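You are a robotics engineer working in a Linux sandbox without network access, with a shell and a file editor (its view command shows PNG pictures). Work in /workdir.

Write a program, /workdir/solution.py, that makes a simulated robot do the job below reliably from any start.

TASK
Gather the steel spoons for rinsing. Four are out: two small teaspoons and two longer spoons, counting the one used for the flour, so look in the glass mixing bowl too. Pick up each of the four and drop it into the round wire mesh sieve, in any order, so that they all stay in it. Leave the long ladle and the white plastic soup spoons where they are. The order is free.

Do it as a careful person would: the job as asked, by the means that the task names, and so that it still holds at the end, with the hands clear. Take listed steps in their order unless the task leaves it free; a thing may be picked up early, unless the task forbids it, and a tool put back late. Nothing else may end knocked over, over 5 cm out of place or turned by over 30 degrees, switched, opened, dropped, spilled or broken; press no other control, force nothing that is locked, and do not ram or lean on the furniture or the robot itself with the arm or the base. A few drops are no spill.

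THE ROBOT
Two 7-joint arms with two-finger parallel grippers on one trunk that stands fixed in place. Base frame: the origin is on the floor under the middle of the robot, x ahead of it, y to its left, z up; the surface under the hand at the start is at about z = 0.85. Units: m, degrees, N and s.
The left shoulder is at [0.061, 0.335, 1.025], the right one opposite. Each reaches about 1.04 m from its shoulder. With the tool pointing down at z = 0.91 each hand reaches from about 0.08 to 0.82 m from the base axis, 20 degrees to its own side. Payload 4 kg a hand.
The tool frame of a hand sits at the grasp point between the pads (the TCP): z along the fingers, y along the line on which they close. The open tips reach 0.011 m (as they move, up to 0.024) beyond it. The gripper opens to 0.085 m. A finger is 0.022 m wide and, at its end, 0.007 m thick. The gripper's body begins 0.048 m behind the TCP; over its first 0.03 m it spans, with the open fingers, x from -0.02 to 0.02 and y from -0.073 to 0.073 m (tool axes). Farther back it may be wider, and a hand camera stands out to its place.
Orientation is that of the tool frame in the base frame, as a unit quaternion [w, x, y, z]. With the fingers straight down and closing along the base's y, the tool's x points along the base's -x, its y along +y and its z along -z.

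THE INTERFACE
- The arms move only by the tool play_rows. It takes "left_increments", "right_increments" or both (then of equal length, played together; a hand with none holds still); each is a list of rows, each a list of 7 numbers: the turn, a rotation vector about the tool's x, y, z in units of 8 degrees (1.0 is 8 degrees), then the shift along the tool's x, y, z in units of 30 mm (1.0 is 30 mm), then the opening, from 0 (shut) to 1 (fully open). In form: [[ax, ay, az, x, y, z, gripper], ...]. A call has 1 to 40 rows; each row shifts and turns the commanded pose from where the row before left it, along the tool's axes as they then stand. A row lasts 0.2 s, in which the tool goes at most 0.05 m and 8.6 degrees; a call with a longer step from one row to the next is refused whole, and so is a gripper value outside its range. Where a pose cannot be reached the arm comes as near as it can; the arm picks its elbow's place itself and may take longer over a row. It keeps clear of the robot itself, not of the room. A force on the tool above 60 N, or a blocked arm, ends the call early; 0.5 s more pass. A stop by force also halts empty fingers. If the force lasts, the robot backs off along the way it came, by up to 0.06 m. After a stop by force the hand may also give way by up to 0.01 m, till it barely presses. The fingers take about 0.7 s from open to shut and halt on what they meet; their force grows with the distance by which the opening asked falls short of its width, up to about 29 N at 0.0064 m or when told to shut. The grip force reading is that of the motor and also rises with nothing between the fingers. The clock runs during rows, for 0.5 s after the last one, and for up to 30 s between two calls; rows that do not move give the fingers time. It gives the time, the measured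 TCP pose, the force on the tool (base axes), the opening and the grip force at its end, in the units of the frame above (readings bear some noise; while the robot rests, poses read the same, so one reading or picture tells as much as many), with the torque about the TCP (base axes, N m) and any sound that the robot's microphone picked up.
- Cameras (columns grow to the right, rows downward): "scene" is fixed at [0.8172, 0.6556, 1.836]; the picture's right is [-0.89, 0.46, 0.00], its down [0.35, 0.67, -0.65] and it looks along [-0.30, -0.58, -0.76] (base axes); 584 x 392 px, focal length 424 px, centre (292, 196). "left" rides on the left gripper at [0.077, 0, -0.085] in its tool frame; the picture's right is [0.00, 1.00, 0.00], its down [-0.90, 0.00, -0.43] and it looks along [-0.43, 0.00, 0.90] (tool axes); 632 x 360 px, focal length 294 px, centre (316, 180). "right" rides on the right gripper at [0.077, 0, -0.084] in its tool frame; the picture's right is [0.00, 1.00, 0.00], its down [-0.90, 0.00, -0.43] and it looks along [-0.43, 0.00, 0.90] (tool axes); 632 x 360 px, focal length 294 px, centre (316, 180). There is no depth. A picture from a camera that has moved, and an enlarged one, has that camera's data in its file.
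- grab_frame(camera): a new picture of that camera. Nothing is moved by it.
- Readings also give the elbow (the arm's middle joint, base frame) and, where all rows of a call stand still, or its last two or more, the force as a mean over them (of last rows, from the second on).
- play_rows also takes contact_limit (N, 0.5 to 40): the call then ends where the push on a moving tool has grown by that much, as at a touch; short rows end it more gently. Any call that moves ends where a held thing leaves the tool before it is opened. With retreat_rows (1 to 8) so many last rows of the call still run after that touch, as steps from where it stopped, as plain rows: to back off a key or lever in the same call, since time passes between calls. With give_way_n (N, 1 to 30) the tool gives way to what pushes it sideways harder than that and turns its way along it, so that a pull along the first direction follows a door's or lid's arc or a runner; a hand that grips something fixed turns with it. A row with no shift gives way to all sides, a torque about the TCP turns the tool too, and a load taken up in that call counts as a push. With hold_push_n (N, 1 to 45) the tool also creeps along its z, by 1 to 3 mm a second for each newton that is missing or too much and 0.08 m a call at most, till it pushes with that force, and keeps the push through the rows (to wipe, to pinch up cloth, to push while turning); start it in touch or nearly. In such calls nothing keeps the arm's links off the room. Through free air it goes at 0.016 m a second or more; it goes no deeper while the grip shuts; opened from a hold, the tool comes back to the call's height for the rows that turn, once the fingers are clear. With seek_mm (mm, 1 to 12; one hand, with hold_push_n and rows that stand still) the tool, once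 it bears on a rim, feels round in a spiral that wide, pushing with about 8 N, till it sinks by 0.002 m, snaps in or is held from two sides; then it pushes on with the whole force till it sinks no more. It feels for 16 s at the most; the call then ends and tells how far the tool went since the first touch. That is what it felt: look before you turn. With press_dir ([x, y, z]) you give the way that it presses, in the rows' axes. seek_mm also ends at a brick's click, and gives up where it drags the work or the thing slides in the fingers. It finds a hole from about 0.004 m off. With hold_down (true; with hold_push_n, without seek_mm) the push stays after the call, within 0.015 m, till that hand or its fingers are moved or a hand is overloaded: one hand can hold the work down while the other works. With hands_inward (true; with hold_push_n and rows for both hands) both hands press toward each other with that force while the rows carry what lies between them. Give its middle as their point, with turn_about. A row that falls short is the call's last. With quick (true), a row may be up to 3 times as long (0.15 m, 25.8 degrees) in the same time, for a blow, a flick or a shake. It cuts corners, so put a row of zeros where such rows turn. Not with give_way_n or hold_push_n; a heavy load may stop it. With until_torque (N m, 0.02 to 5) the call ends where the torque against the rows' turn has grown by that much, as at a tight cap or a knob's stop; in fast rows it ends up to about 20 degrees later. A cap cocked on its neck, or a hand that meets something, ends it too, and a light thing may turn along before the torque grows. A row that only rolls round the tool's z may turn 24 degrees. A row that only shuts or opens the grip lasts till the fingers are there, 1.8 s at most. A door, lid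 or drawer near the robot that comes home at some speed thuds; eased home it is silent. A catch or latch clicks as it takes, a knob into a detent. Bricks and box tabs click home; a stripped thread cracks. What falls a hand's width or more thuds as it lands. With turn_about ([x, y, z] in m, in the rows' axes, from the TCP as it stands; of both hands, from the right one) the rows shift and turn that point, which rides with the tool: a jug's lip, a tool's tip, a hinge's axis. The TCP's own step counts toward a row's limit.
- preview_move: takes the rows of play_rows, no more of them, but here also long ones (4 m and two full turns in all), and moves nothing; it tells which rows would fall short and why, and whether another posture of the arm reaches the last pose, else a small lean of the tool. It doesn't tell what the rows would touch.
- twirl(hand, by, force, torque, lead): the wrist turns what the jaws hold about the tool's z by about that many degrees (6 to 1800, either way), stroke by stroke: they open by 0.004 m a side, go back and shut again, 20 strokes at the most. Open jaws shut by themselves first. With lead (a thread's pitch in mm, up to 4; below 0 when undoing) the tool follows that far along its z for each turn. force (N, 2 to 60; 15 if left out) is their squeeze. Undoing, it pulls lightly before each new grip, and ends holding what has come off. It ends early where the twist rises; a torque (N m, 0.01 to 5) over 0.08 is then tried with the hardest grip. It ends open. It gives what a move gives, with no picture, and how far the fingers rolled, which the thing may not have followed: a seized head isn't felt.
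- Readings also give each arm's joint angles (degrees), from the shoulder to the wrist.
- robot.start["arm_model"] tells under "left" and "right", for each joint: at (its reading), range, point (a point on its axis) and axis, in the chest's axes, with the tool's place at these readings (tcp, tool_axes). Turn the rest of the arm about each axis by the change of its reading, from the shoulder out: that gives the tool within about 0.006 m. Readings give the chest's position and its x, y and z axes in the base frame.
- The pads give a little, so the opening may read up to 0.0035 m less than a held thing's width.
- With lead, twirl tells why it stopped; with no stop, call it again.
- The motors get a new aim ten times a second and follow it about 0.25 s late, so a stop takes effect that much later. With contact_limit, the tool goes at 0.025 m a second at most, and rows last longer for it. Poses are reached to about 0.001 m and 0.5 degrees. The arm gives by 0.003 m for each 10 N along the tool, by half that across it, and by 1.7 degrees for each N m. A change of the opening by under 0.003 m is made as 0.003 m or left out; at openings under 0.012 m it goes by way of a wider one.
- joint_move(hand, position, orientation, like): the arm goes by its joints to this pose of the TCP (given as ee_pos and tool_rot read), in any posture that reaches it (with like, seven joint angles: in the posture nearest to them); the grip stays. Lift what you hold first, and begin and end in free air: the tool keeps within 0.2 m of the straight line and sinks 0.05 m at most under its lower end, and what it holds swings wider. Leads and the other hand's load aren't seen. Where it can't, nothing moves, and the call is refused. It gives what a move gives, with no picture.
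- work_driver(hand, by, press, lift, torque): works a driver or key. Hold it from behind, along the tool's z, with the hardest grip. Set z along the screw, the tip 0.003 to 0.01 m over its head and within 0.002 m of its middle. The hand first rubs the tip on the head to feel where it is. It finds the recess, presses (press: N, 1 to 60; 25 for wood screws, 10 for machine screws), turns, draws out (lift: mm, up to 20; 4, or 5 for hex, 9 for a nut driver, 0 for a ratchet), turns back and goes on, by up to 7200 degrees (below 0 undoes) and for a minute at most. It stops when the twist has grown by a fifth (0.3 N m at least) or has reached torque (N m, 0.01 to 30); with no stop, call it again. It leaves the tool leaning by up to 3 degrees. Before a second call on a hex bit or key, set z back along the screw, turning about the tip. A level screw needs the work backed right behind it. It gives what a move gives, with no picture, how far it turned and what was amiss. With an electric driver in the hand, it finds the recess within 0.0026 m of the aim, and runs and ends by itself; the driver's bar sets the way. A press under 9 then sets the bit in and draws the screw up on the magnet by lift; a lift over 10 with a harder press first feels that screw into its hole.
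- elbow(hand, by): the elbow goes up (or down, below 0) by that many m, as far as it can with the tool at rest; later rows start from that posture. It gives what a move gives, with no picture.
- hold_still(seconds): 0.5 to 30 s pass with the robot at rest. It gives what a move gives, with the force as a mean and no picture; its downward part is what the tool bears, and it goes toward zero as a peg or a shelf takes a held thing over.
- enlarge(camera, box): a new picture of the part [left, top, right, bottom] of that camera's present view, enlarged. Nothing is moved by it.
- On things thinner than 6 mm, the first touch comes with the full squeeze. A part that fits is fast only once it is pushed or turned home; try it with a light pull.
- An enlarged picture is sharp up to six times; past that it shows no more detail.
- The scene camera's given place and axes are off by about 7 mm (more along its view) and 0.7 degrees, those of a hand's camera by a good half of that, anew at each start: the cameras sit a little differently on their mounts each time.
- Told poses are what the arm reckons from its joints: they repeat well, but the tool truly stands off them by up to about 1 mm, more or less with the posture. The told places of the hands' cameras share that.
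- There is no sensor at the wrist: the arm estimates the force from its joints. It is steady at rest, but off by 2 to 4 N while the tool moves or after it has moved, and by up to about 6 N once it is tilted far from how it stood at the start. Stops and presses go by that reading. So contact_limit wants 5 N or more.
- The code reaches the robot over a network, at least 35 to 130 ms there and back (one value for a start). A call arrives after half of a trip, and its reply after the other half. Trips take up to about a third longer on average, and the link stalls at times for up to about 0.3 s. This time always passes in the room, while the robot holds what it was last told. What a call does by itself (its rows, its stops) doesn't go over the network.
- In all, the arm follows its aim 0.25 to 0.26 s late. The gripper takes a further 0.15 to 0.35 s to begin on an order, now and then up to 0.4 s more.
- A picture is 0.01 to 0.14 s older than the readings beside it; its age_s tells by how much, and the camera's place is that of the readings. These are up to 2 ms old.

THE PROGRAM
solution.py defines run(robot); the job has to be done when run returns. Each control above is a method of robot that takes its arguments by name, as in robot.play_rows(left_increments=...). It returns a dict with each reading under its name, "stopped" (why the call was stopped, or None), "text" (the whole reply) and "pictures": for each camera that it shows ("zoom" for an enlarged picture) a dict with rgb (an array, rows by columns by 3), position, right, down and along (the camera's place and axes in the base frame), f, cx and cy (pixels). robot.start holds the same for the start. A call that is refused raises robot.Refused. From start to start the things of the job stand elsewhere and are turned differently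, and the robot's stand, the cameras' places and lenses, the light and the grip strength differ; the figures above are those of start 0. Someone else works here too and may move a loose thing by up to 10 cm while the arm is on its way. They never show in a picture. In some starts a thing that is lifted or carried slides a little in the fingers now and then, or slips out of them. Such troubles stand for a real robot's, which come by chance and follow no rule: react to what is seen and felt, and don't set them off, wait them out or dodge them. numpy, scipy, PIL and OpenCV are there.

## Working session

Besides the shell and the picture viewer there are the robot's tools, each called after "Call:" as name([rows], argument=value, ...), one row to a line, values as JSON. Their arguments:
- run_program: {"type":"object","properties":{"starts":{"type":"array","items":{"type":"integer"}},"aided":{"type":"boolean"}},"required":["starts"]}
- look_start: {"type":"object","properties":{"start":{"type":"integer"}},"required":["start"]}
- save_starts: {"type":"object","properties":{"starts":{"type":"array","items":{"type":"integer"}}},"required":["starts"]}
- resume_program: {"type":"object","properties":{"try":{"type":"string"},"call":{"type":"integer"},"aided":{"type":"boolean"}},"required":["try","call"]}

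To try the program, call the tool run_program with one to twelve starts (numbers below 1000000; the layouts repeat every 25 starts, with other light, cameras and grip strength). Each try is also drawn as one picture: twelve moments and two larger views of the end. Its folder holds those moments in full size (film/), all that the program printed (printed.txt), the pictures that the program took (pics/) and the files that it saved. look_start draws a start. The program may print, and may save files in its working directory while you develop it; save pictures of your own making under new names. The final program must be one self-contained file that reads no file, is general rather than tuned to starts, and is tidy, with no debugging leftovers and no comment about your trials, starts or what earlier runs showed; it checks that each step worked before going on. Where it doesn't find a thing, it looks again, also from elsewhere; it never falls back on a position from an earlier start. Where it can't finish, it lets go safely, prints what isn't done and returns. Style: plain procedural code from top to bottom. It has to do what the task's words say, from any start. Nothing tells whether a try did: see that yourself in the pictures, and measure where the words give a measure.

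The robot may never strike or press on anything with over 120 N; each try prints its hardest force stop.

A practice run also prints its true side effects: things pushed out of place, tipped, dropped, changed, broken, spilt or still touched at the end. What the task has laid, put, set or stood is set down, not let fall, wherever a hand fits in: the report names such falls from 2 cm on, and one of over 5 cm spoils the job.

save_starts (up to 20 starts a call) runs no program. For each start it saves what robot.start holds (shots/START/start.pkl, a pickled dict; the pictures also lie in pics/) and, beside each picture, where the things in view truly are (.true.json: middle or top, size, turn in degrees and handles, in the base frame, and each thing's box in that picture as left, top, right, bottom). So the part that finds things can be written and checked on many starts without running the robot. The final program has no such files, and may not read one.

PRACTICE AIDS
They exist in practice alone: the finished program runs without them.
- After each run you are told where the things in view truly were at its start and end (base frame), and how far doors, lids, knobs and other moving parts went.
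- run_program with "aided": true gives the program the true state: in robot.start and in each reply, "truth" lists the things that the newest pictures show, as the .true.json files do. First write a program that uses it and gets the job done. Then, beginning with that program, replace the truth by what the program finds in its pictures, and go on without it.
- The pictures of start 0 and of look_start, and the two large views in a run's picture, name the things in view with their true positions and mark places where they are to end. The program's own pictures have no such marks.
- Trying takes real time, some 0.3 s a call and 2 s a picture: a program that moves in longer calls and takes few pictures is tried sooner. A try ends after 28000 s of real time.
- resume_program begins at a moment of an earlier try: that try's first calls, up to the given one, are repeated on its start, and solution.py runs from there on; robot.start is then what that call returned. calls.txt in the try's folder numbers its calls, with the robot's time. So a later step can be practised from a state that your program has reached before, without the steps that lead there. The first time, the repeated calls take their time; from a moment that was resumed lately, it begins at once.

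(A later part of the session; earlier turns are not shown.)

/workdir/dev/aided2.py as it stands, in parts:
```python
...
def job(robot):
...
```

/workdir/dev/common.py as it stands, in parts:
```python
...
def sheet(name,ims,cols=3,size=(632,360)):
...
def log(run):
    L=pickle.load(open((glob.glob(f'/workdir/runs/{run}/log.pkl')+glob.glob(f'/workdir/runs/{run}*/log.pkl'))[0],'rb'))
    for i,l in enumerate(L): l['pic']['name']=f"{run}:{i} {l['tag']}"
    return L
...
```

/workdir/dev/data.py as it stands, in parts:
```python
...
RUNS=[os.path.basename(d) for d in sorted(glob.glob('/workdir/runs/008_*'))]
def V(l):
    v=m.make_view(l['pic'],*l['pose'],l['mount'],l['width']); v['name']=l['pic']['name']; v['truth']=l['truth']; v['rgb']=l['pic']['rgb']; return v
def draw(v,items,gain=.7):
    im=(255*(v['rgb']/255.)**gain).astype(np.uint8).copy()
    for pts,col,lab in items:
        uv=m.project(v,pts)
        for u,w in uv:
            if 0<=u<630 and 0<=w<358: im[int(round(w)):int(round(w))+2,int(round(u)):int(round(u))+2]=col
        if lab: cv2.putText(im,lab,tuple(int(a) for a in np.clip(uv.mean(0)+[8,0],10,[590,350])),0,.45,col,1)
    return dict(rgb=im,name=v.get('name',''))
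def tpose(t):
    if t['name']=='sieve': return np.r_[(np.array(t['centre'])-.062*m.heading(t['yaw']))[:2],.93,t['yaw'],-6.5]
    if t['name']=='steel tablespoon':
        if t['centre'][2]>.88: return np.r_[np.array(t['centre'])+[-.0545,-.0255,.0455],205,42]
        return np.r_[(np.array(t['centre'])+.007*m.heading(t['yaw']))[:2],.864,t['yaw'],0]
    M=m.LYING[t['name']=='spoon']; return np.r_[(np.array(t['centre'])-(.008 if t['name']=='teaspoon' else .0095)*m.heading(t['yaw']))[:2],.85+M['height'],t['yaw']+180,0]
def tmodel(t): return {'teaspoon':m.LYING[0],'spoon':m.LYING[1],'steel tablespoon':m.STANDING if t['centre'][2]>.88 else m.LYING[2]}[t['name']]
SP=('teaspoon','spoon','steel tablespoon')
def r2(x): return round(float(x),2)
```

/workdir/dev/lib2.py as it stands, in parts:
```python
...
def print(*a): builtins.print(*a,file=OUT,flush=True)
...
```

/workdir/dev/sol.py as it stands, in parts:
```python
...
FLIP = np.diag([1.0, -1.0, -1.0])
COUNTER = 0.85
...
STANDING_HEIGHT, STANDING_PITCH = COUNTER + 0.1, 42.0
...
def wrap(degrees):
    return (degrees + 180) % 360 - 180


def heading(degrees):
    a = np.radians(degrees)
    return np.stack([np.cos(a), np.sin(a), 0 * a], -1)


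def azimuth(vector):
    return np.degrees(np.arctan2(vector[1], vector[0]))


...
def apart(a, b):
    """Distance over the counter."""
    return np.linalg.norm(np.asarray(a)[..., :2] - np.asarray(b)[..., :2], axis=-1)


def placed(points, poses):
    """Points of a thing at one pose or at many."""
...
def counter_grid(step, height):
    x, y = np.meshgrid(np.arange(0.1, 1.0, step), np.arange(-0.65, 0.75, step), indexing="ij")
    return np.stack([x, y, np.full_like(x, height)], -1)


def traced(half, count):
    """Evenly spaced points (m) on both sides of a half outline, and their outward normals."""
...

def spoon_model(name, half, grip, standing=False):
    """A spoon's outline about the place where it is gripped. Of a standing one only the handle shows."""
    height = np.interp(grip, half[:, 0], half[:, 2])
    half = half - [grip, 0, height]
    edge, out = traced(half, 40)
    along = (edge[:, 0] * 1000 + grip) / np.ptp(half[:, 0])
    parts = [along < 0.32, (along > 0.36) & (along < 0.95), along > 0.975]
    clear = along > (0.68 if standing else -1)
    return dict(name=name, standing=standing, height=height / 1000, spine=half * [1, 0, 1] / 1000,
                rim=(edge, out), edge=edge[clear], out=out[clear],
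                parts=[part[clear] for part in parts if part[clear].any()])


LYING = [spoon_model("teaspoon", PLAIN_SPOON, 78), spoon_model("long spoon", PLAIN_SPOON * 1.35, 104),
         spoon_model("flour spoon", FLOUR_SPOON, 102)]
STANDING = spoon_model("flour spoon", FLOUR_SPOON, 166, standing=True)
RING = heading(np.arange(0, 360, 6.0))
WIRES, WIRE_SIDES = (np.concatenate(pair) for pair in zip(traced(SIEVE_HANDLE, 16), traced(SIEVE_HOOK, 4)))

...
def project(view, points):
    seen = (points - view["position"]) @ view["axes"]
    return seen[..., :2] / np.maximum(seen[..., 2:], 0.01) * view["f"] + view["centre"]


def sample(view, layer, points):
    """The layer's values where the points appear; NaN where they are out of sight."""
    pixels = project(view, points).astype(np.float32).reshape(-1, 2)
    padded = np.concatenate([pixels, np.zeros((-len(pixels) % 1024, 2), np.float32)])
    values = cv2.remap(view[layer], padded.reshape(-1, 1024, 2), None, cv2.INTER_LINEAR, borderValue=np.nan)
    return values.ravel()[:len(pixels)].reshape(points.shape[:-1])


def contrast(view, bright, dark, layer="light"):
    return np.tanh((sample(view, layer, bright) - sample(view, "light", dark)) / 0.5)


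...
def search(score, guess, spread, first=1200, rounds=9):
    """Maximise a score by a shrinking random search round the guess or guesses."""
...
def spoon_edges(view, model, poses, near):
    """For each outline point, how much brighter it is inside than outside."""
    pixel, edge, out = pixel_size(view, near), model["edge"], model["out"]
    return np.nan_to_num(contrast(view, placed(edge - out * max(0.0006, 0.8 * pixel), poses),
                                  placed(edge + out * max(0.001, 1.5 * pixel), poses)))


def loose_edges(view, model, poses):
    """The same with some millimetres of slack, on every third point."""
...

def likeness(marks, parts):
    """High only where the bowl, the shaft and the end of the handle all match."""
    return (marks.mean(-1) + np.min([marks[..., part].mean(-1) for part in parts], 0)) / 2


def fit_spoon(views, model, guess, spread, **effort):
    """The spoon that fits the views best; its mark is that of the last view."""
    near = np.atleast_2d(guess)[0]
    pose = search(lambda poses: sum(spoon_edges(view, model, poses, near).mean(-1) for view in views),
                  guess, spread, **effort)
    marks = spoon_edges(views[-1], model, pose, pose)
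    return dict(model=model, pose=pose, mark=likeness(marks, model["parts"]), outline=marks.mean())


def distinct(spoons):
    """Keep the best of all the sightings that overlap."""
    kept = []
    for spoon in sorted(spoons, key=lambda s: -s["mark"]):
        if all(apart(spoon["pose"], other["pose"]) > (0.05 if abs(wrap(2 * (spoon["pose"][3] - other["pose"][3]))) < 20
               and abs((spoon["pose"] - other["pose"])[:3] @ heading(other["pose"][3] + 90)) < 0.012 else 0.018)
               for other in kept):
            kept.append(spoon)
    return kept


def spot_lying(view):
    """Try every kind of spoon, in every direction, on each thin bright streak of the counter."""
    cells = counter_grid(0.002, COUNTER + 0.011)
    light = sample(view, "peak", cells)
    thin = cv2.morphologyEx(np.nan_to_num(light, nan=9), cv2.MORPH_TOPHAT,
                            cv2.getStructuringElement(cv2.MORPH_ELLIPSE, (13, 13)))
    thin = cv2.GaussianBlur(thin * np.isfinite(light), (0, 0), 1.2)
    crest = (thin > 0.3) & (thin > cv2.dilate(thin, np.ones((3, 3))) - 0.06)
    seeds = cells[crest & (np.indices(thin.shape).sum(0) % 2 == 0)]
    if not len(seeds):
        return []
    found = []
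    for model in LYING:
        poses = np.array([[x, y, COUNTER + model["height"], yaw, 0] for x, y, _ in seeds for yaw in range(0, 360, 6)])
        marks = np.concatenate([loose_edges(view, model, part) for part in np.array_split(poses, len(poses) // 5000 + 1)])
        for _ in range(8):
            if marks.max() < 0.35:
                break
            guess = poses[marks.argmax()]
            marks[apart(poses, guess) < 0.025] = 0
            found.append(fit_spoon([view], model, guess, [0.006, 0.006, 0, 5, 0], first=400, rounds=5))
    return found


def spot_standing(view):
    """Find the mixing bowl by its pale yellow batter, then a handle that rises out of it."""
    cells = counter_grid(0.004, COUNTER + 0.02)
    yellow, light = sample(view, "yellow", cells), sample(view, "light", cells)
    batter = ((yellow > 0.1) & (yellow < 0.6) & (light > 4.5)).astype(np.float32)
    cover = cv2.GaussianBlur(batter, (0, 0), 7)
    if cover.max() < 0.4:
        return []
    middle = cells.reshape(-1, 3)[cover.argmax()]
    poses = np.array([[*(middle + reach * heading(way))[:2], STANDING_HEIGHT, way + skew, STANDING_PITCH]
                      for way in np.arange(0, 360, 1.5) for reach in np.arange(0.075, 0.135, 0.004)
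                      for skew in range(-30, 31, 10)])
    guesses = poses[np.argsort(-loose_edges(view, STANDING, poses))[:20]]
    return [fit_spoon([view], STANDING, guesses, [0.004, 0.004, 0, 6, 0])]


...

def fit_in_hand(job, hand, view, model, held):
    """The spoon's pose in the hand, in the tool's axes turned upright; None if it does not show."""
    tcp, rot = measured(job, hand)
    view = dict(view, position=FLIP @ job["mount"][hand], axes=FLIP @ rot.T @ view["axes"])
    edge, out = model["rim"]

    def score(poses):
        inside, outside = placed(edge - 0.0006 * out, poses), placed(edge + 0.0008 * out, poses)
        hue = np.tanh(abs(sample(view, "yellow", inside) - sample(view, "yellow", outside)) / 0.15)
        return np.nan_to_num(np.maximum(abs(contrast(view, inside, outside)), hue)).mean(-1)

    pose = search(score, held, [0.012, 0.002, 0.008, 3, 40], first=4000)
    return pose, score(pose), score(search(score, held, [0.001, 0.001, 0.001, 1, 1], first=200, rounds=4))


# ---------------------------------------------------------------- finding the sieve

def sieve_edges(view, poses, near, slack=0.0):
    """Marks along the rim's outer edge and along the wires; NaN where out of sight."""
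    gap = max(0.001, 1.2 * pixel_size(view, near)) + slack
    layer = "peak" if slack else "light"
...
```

```bash
cd /workdir; cat > dev/t13.py <<'EOF'
from data import *
ims=[]
def rect(v,pose,M):
    sp=M['spine']; X,Y=np.meshgrid(np.arange(sp[0,0]-.008,sp[-1,0]+.008,.00028),np.arange(-.025,.025,.00028)); P=np.stack([X,Y,np.interp(X,sp[:,0],sp[:,2])],-1)
    uv=m.project(v,m.placed(P.reshape(-1,3),pose)).reshape(*X.shape,2).astype(np.float32)
    im=cv2.remap(v['rgb'],uv,None,cv2.INTER_CUBIC); im=(255*(im/255.)**.7).astype(np.uint8)
    k=m.spoon_edges(v,M,pose,pose)
    for (x,y,z),c in zip(M['edge'],k): cv2.circle(im,(int((x-X[0,0])/.00028),int((y+.025)/.00028)),1,(0,255,0) if c>.5 else (255,0,0),-1)
    return im
for run,k in (('008_start1',0),('008_start1',2),('008_start11',0),('008_start11',2),('008_start13',0),('008_start13',2)):
    L=log(run); i=[i for i,l in enumerate(L) if l['tag'].startswith('near')][k]; l=L[i]
    a,b,c=(V(L[j]) for j in (i-2,i-1,i))
    t=min([t for t in b['truth'] if t['name']==l['tag'][5:]],key=lambda t:m.apart(t['centre'],l['pose'][0])); tp=tpose(t); M=tmodel(t)
    h=m.fit_spoon([a,b,c],M,tp,[.003,.003,.004,2,3])
    ims+=[dict(rgb=rect(v,h['pose'],M),name=v['name']) for v in (b,c)]
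sheet('a',ims,2,(735,180))
EOF
python dev/t13.py
```

```text
(no output)
```

View /workdir/out/a.png

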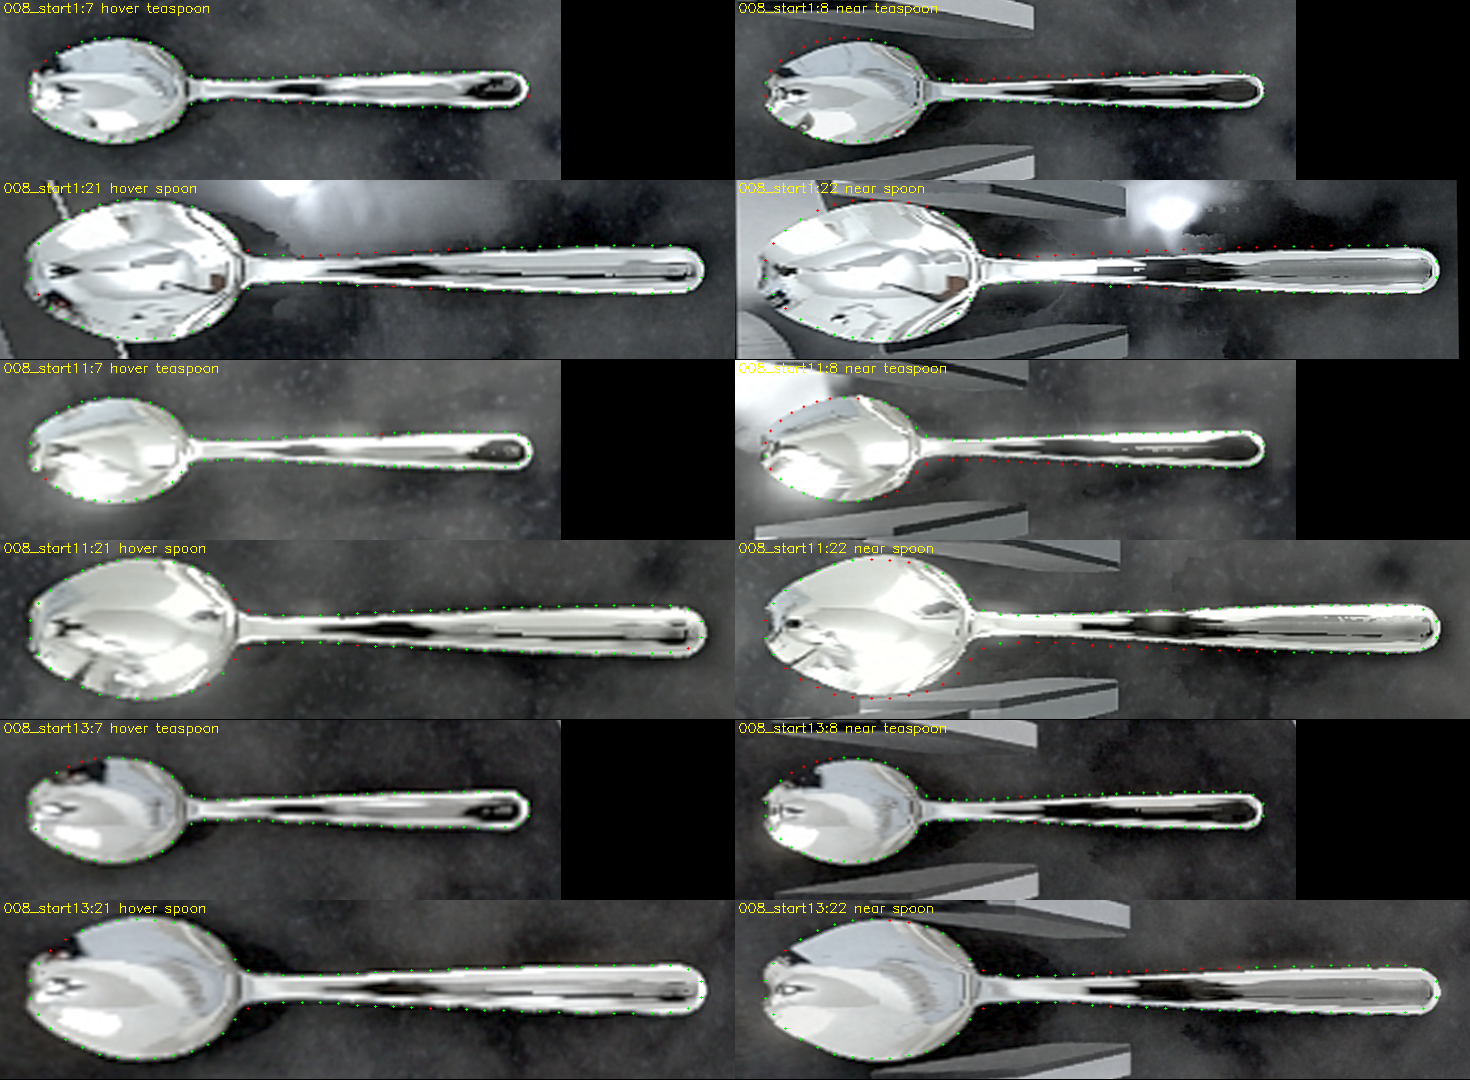

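```bash
cd /workdir; python - <<'EOF'
s=open('dev/sol.py').read()
s=s.replace('''    return np.nan_to_num(contrast(view, placed(edge - out * max(0.0006, 0.8 * pixel), poses),
                                  placed(edge + out * max(0.001, 1.5 * pixel), poses)))''','''    inside = np.fmax(*[sample(view, "light", placed(edge - out * depth, poses))
                       for depth in (0.5 * pixel, 0.5 * pixel + 0.0009)])
    outside = sample(view, "light", placed(edge + out * (0.0006 + 1.2 * pixel), poses))
    return np.nan_to_num(np.tanh((inside - outside) / 0.5))''')
open('dev/sol.py','w').write(s)
EOF
cat > dev/t14.py <<'EOF'
from data import *
ims=[]
for run,idx in (('008_start23',(0,3,5)),('008_start24',(0,4,5)),('008_start13',(27,)),('008_start4',(1,)),('008_start16',(27,))):
    L=log(run)
    for i in idx:
        if i==27: i=[j for j,l in enumerate(L) if l['tag']=='bowl'][0]
        v=V(L[i]); F=[f for f in m.distinct(m.spot_lying(v)+m.spot_standing(v)) if f['mark']>.5 or f['model']['standing']]
        ims.append(draw(v,[(m.placed(f['model']['edge'],f['pose']),(255,0,0) if f['model']['standing'] else (0,255,0),f"{f['mark']:.2f}") for f in F]))
sheet('a',ims,3,(560,319))
EOF
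python dev/t14.py
```

```text
(no output)
```

View /workdir/out/a.png

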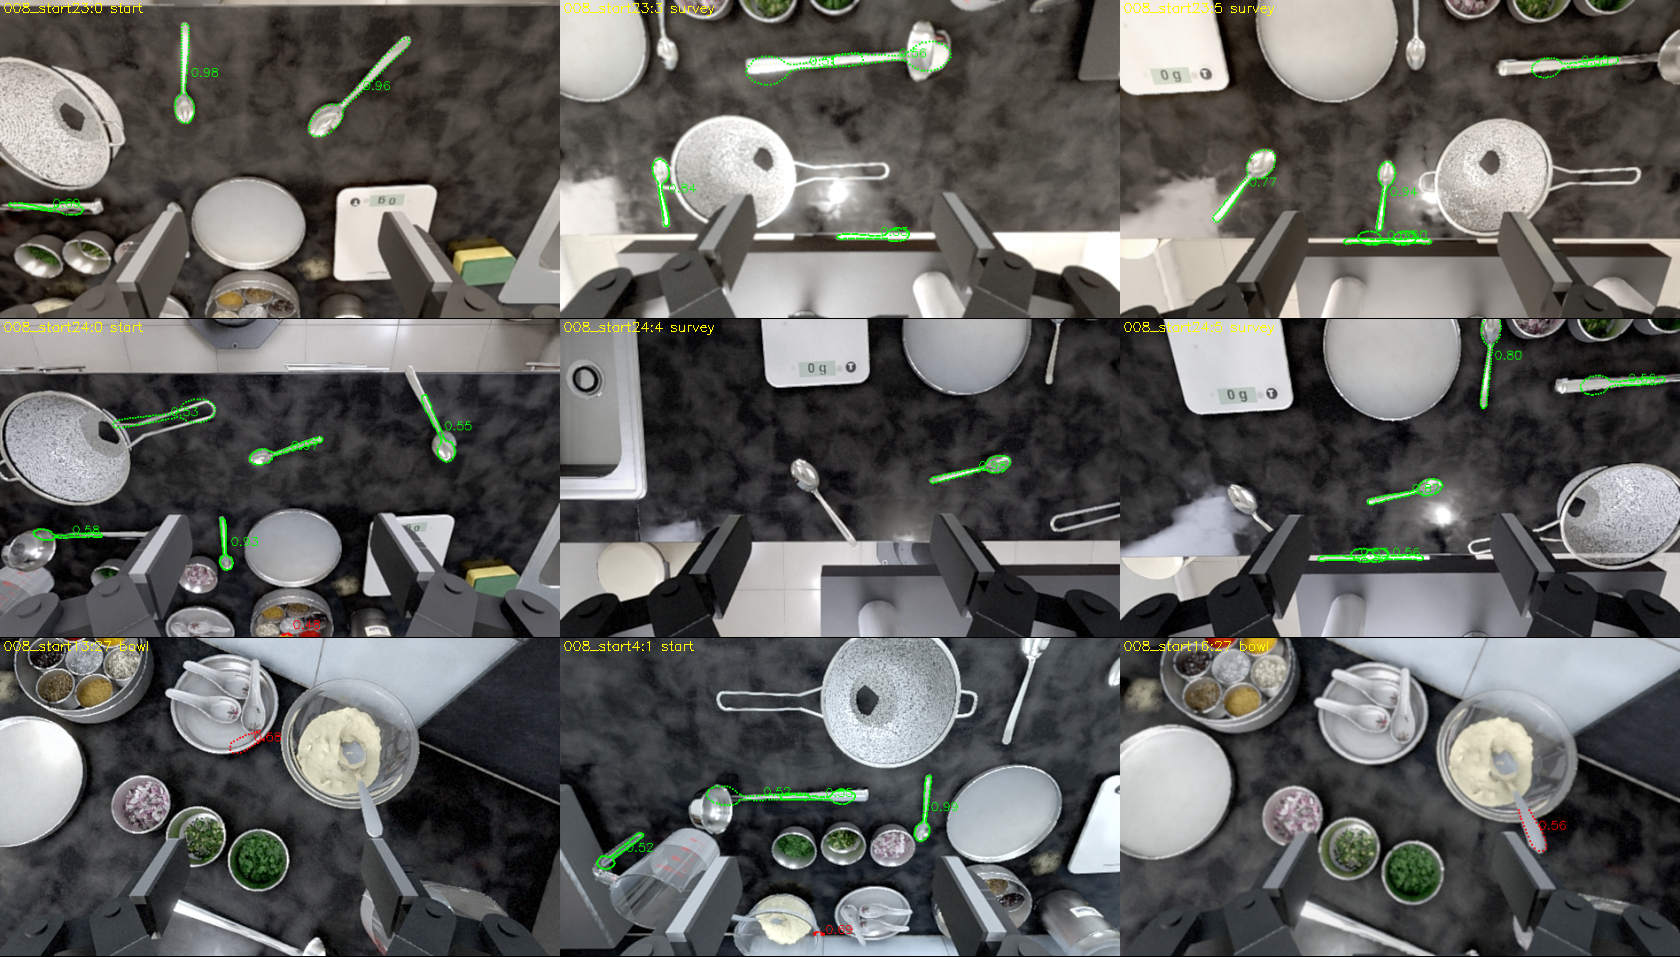

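```bash
cd /workdir; python - <<'EOF'
s=open('dev/sol.py').read()
a=s.index('def spoon_model'); b=s.index('LYING = ')
s=s[:a]+'''def spoon_model(name, half, grip, standing=False):
    """A spoon's outline about the place where it is gripped.

    Its parts are the bowl, the shaft and the end of the handle. Of a spoon that stands in the
    mixing bowl only the piece beyond the rim shows clearly: its two sides and its end.
    """
    height = np.interp(grip, half[:, 0], half[:, 2])
    half = half - [grip, 0, height]
    edge, out = whole = traced(half, 90 if standing else 40)
    along = (edge[:, 0] * 1000 + grip) / np.ptp(half[:, 0])
    if standing:
        edge, out, along = (values[along > 0.74] for values in (edge, out, along))
    parts = [edge[:, 1] > 0, edge[:, 1] < 0] if standing else [along < 0.32, along > 0.36]
    return dict(name=name, standing=standing, height=height / 1000, spine=half * [1, 0, 1] / 1000,
                whole=whole, edge=edge, out=out, parts=parts + [along > 0.975])


'''+s[b:]
a=s.index('def likeness'); b=s.index('def spot_lying')
s=s[:a]+'''def likeness(marks, parts):
    """High only where all parts of the outline match."""
    first, second, end = (marks[..., part].mean(-1) for part in parts)
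    return 0.45 * marks.mean(-1) + 0.4 * np.minimum(first, second) + 0.15 * end


def fit_spoon(views, model, guess, spread, **effort):
    """The spoon near the guess that fits the views best, with a mark of up to 1."""
    near = np.atleast_2d(guess)[0]

    def score(poses):
        return np.mean([likeness(spoon_edges(view, model, poses, near), model["parts"]) for view in views], 0)

    pose = search(score, guess, spread, **effort)
    return dict(model=model, pose=pose, mark=score(pose), views=views)


def distinct(spoons):
    """Keep the best of all the sightings that lie on the same streak."""
    kept = []
    for spoon in sorted(spoons, key=lambda s: -s["mark"]):
        if all(apart(spoon["pose"], placed(other["model"]["whole"][0], other["pose"])).min() > 0.012 for other in kept):
            kept.append(spoon)
    return kept


'''+s[b:]
a=s.index('def spot_standing'); b=s.index('def fit_in_hand')
s=s[:a]+'''def find_mixing_bowl(views):
    """The middle of the pale yellow batter; None if there is none."""
    cells, covers = counter_grid(0.004, COUNTER + 0.02), []
    for view in views:
        yellow, light = sample(view, "yellow", cells), sample(view, "light", cells)
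        batter = (yellow > 0.1) & (yellow < 0.6) & (light > 4.5)
        covers.append(cv2.GaussianBlur(batter.astype(np.float32), (0, 0), 7))
    cover = np.max(covers, 0)
    return cells.reshape(-1, 3)[cover.argmax()], cover.max()


def spot_standing(views, bowl):
    """The best match for a handle that rises out of the mixing bowl in any direction."""
    poses = np.array([[*(bowl + reach * heading(way))[:2], STANDING_HEIGHT, way + skew, STANDING_PITCH]
                      for way in np.arange(0, 360, 1.5) for reach in np.arange(0.085, 0.135, 0.004)
                      for skew in range(-30, 31, 10)])
    marks, found = sum(loose_edges(view, STANDING, poses) for view in views), []
    for _ in range(3):
        guess = poses[marks.argmax()]
        marks[apart(poses, guess) < 0.02] = -np.inf
        found.append(fit_spoon(views, STANDING, guess, [0.008, 0.008, 0.01, 8, 4]))
    return found


'''+s[b:]
s=s.replace('model["rim"]','model["whole"]')
open('dev/sol.py','w').write(s)
EOF
cat > dev/t11.py <<'EOF'
from data import *
for run in RUNS:
    L=log(run); views=[V(l) for l in L[:6]]; B=[V(l) for l in L if l['tag']=='bowl'][:2]; t0=time.time()
    T={(t['name'],round(t['centre'][0],2),round(t['centre'][1],2)):t for l in L[:6] for t in l['truth'] if t['name'] in SP}
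    F=m.distinct([f for v in views for f in m.spot_lying(v)]); s=f"{run[9:]} "
    for f in F[:6]:
        t=min(T.values(),key=lambda t:m.apart(tpose(t),f['pose'])); d=m.apart(tpose(t),f['pose'])
        s+=f" {f['model']['name'][0]}{f['mark']:.2f}"+(f"({d*1000:.0f}{'' if tmodel(t) is f['model'] else '!'})" if d<.03 else '')
    bowl,c=m.find_mixing_bowl(B); tp=tpose([t for t in B[0]['truth'] if t['name']=='steel tablespoon'][0]); d=(tp[:3]-bowl)
    s+=f" | cover {c:.2f} others {[r2(m.find_mixing_bowl([v])[1]) for v in views]} reach {m.apart(tp,bowl):.3f} skew {wrap(tp[3]-m.azimuth(d)):.0f} "
    S=m.spot_standing(B,bowl); f=max(S,key=lambda f:f['mark']); e=f['pose']-tp
    print(s,[r2(f['mark']) for f in S],(e[:3]*1000).round(0),wrap(e[3:]).round(0))
EOF
python dev/t11.py
```

```text
1  t1.00(2) t0.98(3) l0.81(1) t0.62 t0.59 t0.57 | cover 0.91 others [0.25, 0.64, 0.01, 0.01, 0.51, 0.03] reach 0.122 skew -11  [0.91, 0.31, 0.23] [-3. -0.  2.] [-2.  3.]
10  t0.99(5) l0.98(3) t0.96(5) t0.65 t0.61 t0.55 | cover 0.85 others [0.39, 0.68, 0.08, 0.2, 0.2, 0.1] reach 0.123 skew -16  [0.82, 0.25, 0.26] [-0. -1.  1.] [-2. -1.]
11  t0.99(3) l0.97(3) t0.96(5) t0.63 t0.56 l0.56 | cover 0.87 others [0.41, 0.7, 0.05, 0.15, 0.16, 0.15] reach 0.124 skew -17  [0.92, 0.24, 0.35] [-1. -0.  0.] [ 4. -2.]
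13  t1.00(1) t0.99(1) l0.99(2) t0.71 t0.68 t0.56 | cover 0.88 others [0.42, 0.7, 0.04, 0.14, 0.17, 0.11] reach 0.123 skew -13  [0.75, 0.25, 0.25] [-3. -2.  2.] [1. 2.]
14  t1.00(2) t0.97(2) l0.96(2) t0.64 l0.59 t0.49 | cover 0.86 others [0.32, 0.63, 0.03, 0.05, 0.05, 0.17] reach 0.121 skew -15  [0.74, 0.25, 0.32] [-2. -2.  3.] [-2.  4.]
15  t0.98(2) l0.91(3) t0.89(1) l0.62 t0.59 f0.57 | cover 0.84 others [0.37, 0.63, 0.16, 0.25, 0.05, 0.12] reach 0.113 skew -16  [0.89, 0.26, 0.26] [-2. -2.  0.] [-1.  3.]
16  t0.99(0) l0.86(2) t0.78(4) t0.70 t0.60 t0.57 | cover 0.83 others [0.36, 0.65, 0.12, 0.26, 0.15, 0.5] reach 0.118 skew -17  [0.69, 0.25, 0.31] [-1. -2.  1.] [1. 4.]
19  t0.99(3) t0.98(2) l0.98(2) l0.65 t0.63 t0.62 | cover 0.88 others [0.23, 0.08, 0.01, 0.01, 0.53, 0.26] reach 0.120 skew -16  [0.83, 0.24, 0.29] [-2. -1. -0.] [-3.  0.]
23  t0.98(3) l0.97(4) t0.71 t0.60 t0.59 t0.58 | cover 0.82 others [0.26, 0.41, 0.0, 0.02, 0.06, 0.01] reach 0.106 skew -17  [0.78, 0.21, 0.2] [-6. -3.  3.] [-4.  5.]
24  t0.99(2) t0.97(6) l0.84(4) t0.64 t0.64 f0.63 | cover 0.88 others [0.43, 0.65, 0.0, 0.01, 0.24, 0.0] reach 0.117 skew -14  [0.92, 0.3, 0.3] [-2. -1.  2.] [-1.  0.]
4  t1.00(5) l0.96(3) t0.91(4) t0.67 t0.67 f0.61 | cover 0.85 others [0.52, 0.83, 0.12, 0.12, 0.18, 0.16] reach 0.121 skew -17  [0.95, 0.24, 0.32] [-2. -1.  1.] [-3. -0.]
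7  t1.00(5) t0.98(4) l0.93(3) t0.64 t0.58 f0.58 | cover 0.85 others [0.28, 0.86, 0.12, 0.1, 0.18, 0.2] reach 0.124 skew -18  [0.93, 0.24, 0.22] [-2.  1. -0.] [-2. -2.]
```

```bash
cd /workdir; cat > dev/t15.py <<'EOF'
from data import *
ims=[]
m.measured=lambda job,hand: job['pose']
for run in RUNS:
    L=log(run); s=run[9:]
    for i,l in enumerate(L):
        if l['tag'].startswith('near'):
            M={'teaspoon':m.LYING[0],'spoon':m.LYING[1],'flour':m.STANDING}[l['tag'][5:]]; s+=' | '+l['tag'][5]
            held=np.array([0,0,-.014,180,42-np.degrees(np.arccos(-l['pose'][1][2,2]))]) if M['standing'] else np.array([.002,0,-.0255+M['height'],0,0])
        if l['tag'].startswith(('held','over')) and l['width']>.001:
            v=V(l); job=dict(pose=l['pose'],mount={l['hand']:l['mount']})
            p,a,b=m.fit_in_hand(job,l['hand'],v,M,held); e=p-held
            s+=f" {a:.2f}/{b:.2f}({e[0]*1000:.0f},{e[2]*1000:.0f},{e[4]:.0f})"
            if run in ('008_start24','008_start10') and M is not m.LYING[0]:
                w=dict(v,position=m.FLIP@l['mount'],axes=m.FLIP@l['pose'][1].T@v['axes']); ims.append(draw(w,[(m.placed(M['whole'][0],p),(255,0,0),'')]))
    print(s)
sheet('a',ims,3,(480,273))
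EOF
python dev/t15.py
```

```text
1 | t 0.51/0.35(11,-13,-50) 0.47/0.31(13,0,-44) | t 0.52/0.37(8,-12,-42) 0.48/0.33(13,-5,-53) | s 0.44/0.38(16,-9,-27) 0.43/0.36(1,-9,-2) | f 0.50/0.19(-1,2,27) 0.51/0.19(-8,-2,20) 0.35/0.15(-6,-4,22)
10 | t 0.61/0.41(19,-9,50) 0.47/0.31(16,-6,-52) | t 0.49/0.39(9,-12,-45) 0.46/0.31(16,-1,-52) | s 0.44/0.41(0,-4,-4) 0.43/0.39(16,-7,-30) | f 0.47/0.24(-0,2,15) 0.47/0.25(1,3,15) 0.34/0.20(2,-3,17)
11 | t 0.46/0.36(13,-10,-51) 0.47/0.33(9,-13,-48) | t 0.49/0.40(17,-4,-52) 0.46/0.30(12,-8,-46) | s 0.43/0.33(13,-3,-26) 0.45/0.34(14,-8,-26) | f 0.49/0.26(2,1,16) 0.48/0.26(1,3,15) 0.37/0.21(7,3,21)
13 | t 0.51/0.38(8,-12,-43) 0.49/0.33(20,-3,-57) | t 0.52/0.41(13,-10,-50) 0.48/0.31(11,-13,-61) | s 0.45/0.37(12,-4,-25) 0.43/0.33(-2,-13,3) | f 0.50/0.24(-1,3,15) 0.50/0.25(-1,4,15) 0.41/0.21(-4,0,14)
14 | t 0.50/0.32(15,-11,-52) 0.48/0.32(14,-6,-48) | t | t 0.45/0.34(-3,-14,-38) 0.45/0.29(11,-9,-45) | s 0.43/0.37(12,-5,-22) 0.43/0.35(14,-3,-25) | f 0.47/0.22(0,-1,16) 0.47/0.24(-2,1,14) 0.37/0.20(3,4,25)
15 | t 0.51/0.40(16,-10,-51) 0.47/0.33(10,-11,-42) | t 0.50/0.39(5,-13,-35) 0.47/0.33(8,-10,-38) | s 0.44/0.36(17,-5,-28) 0.41/0.34(11,-9,-20) | f 0.41/0.21(-2,3,13) 0.42/0.22(1,6,16) 0.32/0.18(6,5,29)
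16 | t 0.48/0.37(8,-11,-41) 0.53/0.30(17,-7,59) | t 0.54/0.39(18,-11,37) 0.42/0.28(5,-10,-39) | s 0.40/0.37(-1,-8,8) 0.39/0.33(-0,-7,-0) | f 0.46/0.21(-3,1,14) 0.44/0.22(-4,-0,12) 0.28/0.16(-3,1,13)
19 | t | t 0.50/0.39(17,-8,-50) 0.45/0.32(16,-4,-47) | t 0.45/0.40(-4,-10,1) 0.44/0.31(16,-8,-60) | s 0.44/0.39(12,-5,-22) 0.46/0.38(17,-6,-28) | f 0.50/0.18(-3,1,28) 0.49/0.19(-2,2,29) 0.37/0.15(-5,-3,23)
23 | t 0.51/0.37(11,-12,-46) 0.46/0.28(15,-11,-52) | t 0.48/0.36(12,-8,-46) 0.43/0.26(12,-11,-45) | s 0.45/0.36(1,-11,-4) 0.42/0.35(8,-9,-18) | f 0.42/0.15(-3,0,30) 0.43/0.16(-2,2,30) 0.30/0.14(5,5,36)
24 | t 0.46/0.36(11,-9,-45) 0.46/0.36(14,-5,-48) | t 0.50/0.40(15,-5,-46) 0.47/0.34(16,-6,-48) | s 0.43/0.35(9,-8,-22) 0.46/0.37(11,-8,-21) | f 0.50/0.17(-10,-6,48) 0.46/0.16(-6,-2,49)
4 | t | t 0.47/0.34(12,-8,-43) 0.43/0.34(-2,-9,16) | t 0.46/0.40(-3,-7,-2) 0.46/0.30(12,-3,-51) | s 0.43/0.35(15,-2,-26) 0.44/0.36(13,-6,-17) | f 0.53/0.24(-3,1,14) 0.52/0.25(-2,3,14) 0.37/0.20(-1,1,19)
7 | t 0.50/0.38(11,-13,-46) 0.50/0.36(21,-6,-60) | t 0.50/0.38(9,-11,-42) 0.48/0.35(11,-7,-44) | s 0.48/0.40(-3,-12,9) 0.44/0.37(1,-6,-5) | f 0.51/0.24(2,5,17) 0.48/0.25(-3,1,13) 0.37/0.19(-2,-1,16)
```

View /workdir/out/a.png

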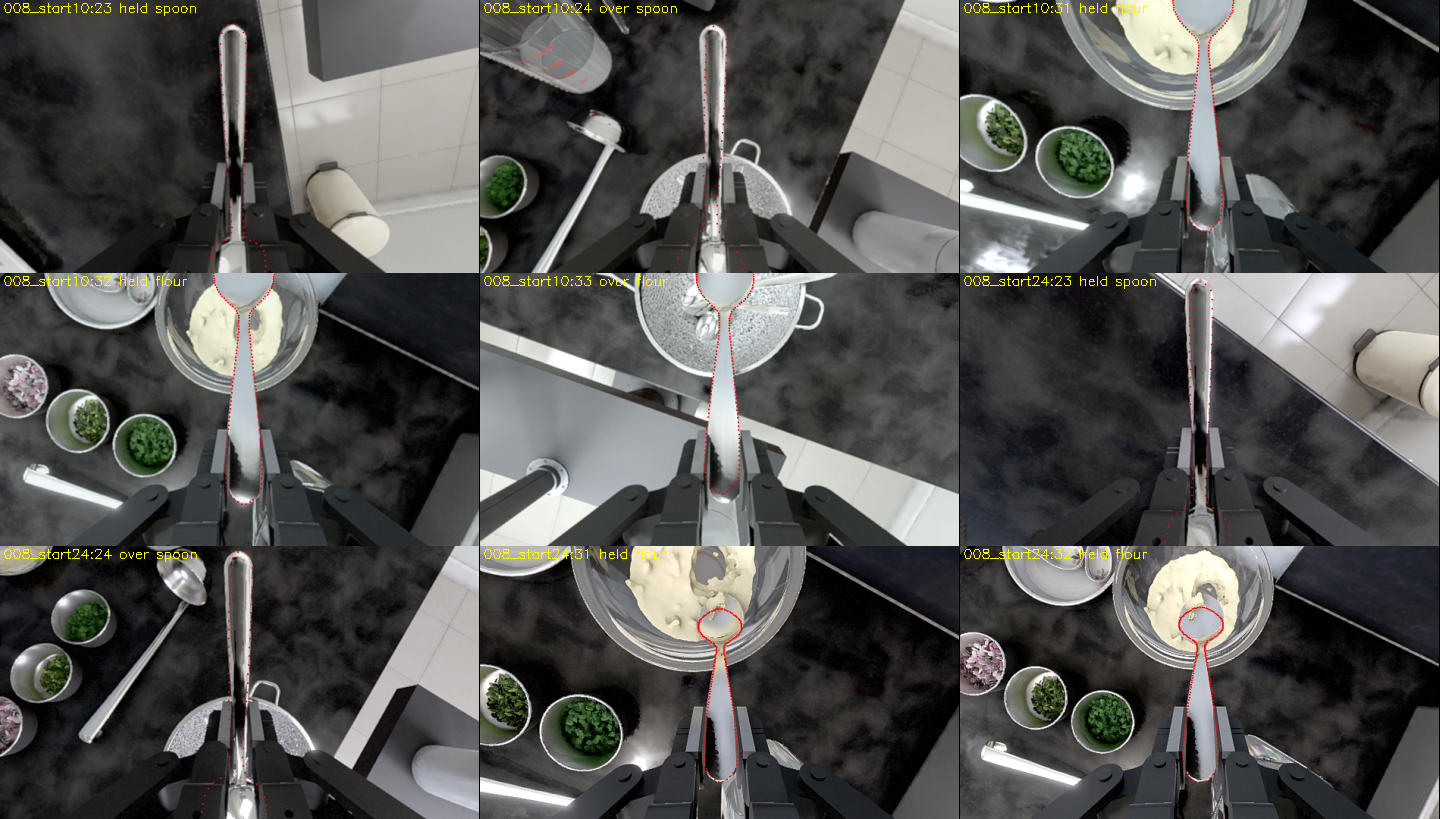

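```bash
cd /workdir; python - <<'EOF'
s=open('dev/sol.py').read()
a=s.index('def fit_in_hand'); b=s.index('# ---------------------------------------------------------------- finding the sieve')
s=s[:a]+'''def fit_in_hand(job, hand, view, model, held):
    """The held spoon's pose in the tool's upright axes: as it was, unless the view shows it has slid."""
    view = dict(view, position=FLIP @ job["mount"][hand], axes=FLIP @ measured(job, hand)[1].T @ view["axes"])
    edge, out = model["whole"]
    free = placed(edge, held)[:, 0] > 0.014
    edge, out = edge[free], out[free]

    def score(poses):
        rim, inside, outside = (placed(edge + offset * out, poses) for offset in (-0.0002, -0.0008, 0.0007))
        bright = np.fmax(contrast(view, rim, outside), contrast(view, inside, outside))
        batter = np.tanh((sample(view, "yellow", outside) - sample(view, "yellow", inside)) / 0.15)
        marks = np.maximum(bright, batter)
        return np.nansum(marks, -1) / np.maximum(np.isfinite(marks).sum(-1), 0.7 * len(edge))

    same = search(score, held, [0.002, 0.0015, 0.002, 2, 2], first=600, rounds=6)
    slid = search(score, same, [0.01, 0.001, 0.006, 2, 40], first=4000)
    return slid, score(slid), score(same)


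'''+s[b:]
open('dev/sol.py','w').write(s)
EOF
sed -i 's/180,42-np.deg/180,42+np.deg/' dev/t15.py; python dev/t15.py
```

```text
1 | t 0.99/0.98(-5,-8,8) 0.86/0.80(-3,-4,-0) | t 1.00/0.97(-5,-6,-5) 0.90/0.89(-4,2,-7) | s 0.98/0.90(0,-8,-1) 0.99/0.94(0,-9,-1) | f 0.70/0.56(-8,5,-11) 0.71/0.57(-7,5,-12) 0.41/0.32(-9,7,-12)
10 | t 1.00/0.99(-3,-5,6) 0.81/0.76(-4,-7,1) | t 1.00/0.99(-4,-4,3) 0.77/0.76(-3,2,-4) | s 1.00/1.00(-2,-10,8) 0.98/0.97(-0,-4,-3) | f 0.75/0.73(-3,6,-7) 0.75/0.69(-1,7,-6) 0.47/0.45(-2,7,-6)
11 | t 0.97/0.96(-4,-1,-0) 0.84/0.79(-4,-4,-4) | t 1.00/0.99(-5,-7,-4) 0.85/0.81(-1,6,-15) | s 0.98/0.91(-0,-11,1) 0.99/0.95(1,-7,-3) | f 0.78/0.75(2,8,-5) 0.76/0.68(-3,2,-8) 0.49/0.46(-1,7,-6)
13 | t 1.00/0.94(-5,-1,-7) 0.82/0.75(-5,-4,8) | t 1.00/0.96(-5,-6,-3) 0.84/0.75(-5,5,-5) | s 0.99/0.98(-2,-8,2) 0.95/0.93(12,-7,6) | f 0.76/0.70(-3,5,-7) 0.77/0.68(-8,1,-11) 0.59/0.55(-6,6,-10)
14 | t 0.99/0.82(-5,-9,-3) 0.80/0.75(-0,7,-18) | t | t 0.99/0.88(-4,-6,-10) 0.82/0.70(-5,-7,-4) | s 0.99/0.98(0,-9,1) 0.98/0.96(7,-10,2) | f 0.77/0.75(-0,6,-5) 0.76/0.72(-2,3,-6) 0.50/0.46(-5,-0,-8)
15 | t 0.99/0.99(-3,-4,-3) 0.83/0.82(5,6,-28) | t 1.00/1.00(-3,-8,4) 0.81/0.78(-3,-6,4) | s 0.99/0.96(1,-11,0) 0.98/0.93(1,-10,-0) | f 0.64/0.61(-2,0,-7) 0.66/0.59(-3,4,-7) 0.44/0.38(-3,6,-7)
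16 | t 0.98/0.98(-4,-9,7) 0.77/0.77(-3,1,-1) | t 1.00/0.99(-4,-8,12) 0.69/0.68(-3,2,4) | s 0.92/0.91(0,-13,2) 0.94/0.94(-0,-4,-1) | f 0.71/0.65(-2,6,-6) 0.67/0.59(-5,3,-9) 0.38/0.35(-4,2,-7)
19 | t | t 1.00/1.00(-4,-9,6) 0.85/0.84(-1,7,-10) | t 0.99/0.99(-3,-7,-5) 0.80/0.73(10,-9,14) | s 1.00/0.99(2,-7,-2) 0.99/0.97(-0,-10,2) | f 0.61/0.55(-3,8,-8) 0.64/0.54(-8,8,-12) 0.38/0.31(-9,4,-17)
23 | t 0.99/0.99(-4,-8,7) 0.72/0.72(-4,1,-1) | t 0.96/0.96(-4,0,-4) 0.78/0.75(-1,5,-13) | s 0.98/0.97(-1,-13,3) 0.96/0.86(6,-10,-1) | f 0.54/0.47(-4,6,-6) 0.55/0.46(-5,3,-11) 0.30/0.25(-7,10,-15)
24 | t 0.99/0.95(-5,-6,-1) 0.86/0.75(-4,0,3) | t 1.00/1.00(-4,-7,3) 0.85/0.82(1,3,-17) | s 0.90/0.88(13,-7,9) 1.00/0.99(-1,-14,6) | f 0.46/0.26(-4,-2,20) 0.49/0.26(-4,4,20)
4 | t | t 0.98/0.96(-4,-5,1) 0.81/0.69(8,-10,25) | t 1.00/1.00(-3,-6,2) 0.78/0.77(-3,1,-4) | s 0.98/0.90(-0,-9,-2) 0.97/0.92(13,-6,7) | f 0.82/0.74(-4,0,-8) 0.83/0.71(-4,3,-8) 0.53/0.48(-5,4,-8)
7 | t 0.99/0.98(-4,-7,0) 0.83/0.80(-3,-2,-10) | t 1.00/1.00(-4,-9,1) 0.84/0.79(-3,-4,-9) | s 1.00/0.99(-1,-8,0) 0.98/0.96(-0,-10,1) | f 0.79/0.76(-3,7,-8) 0.78/0.68(-4,5,-9) 0.50/0.46(-3,3,-7)
```

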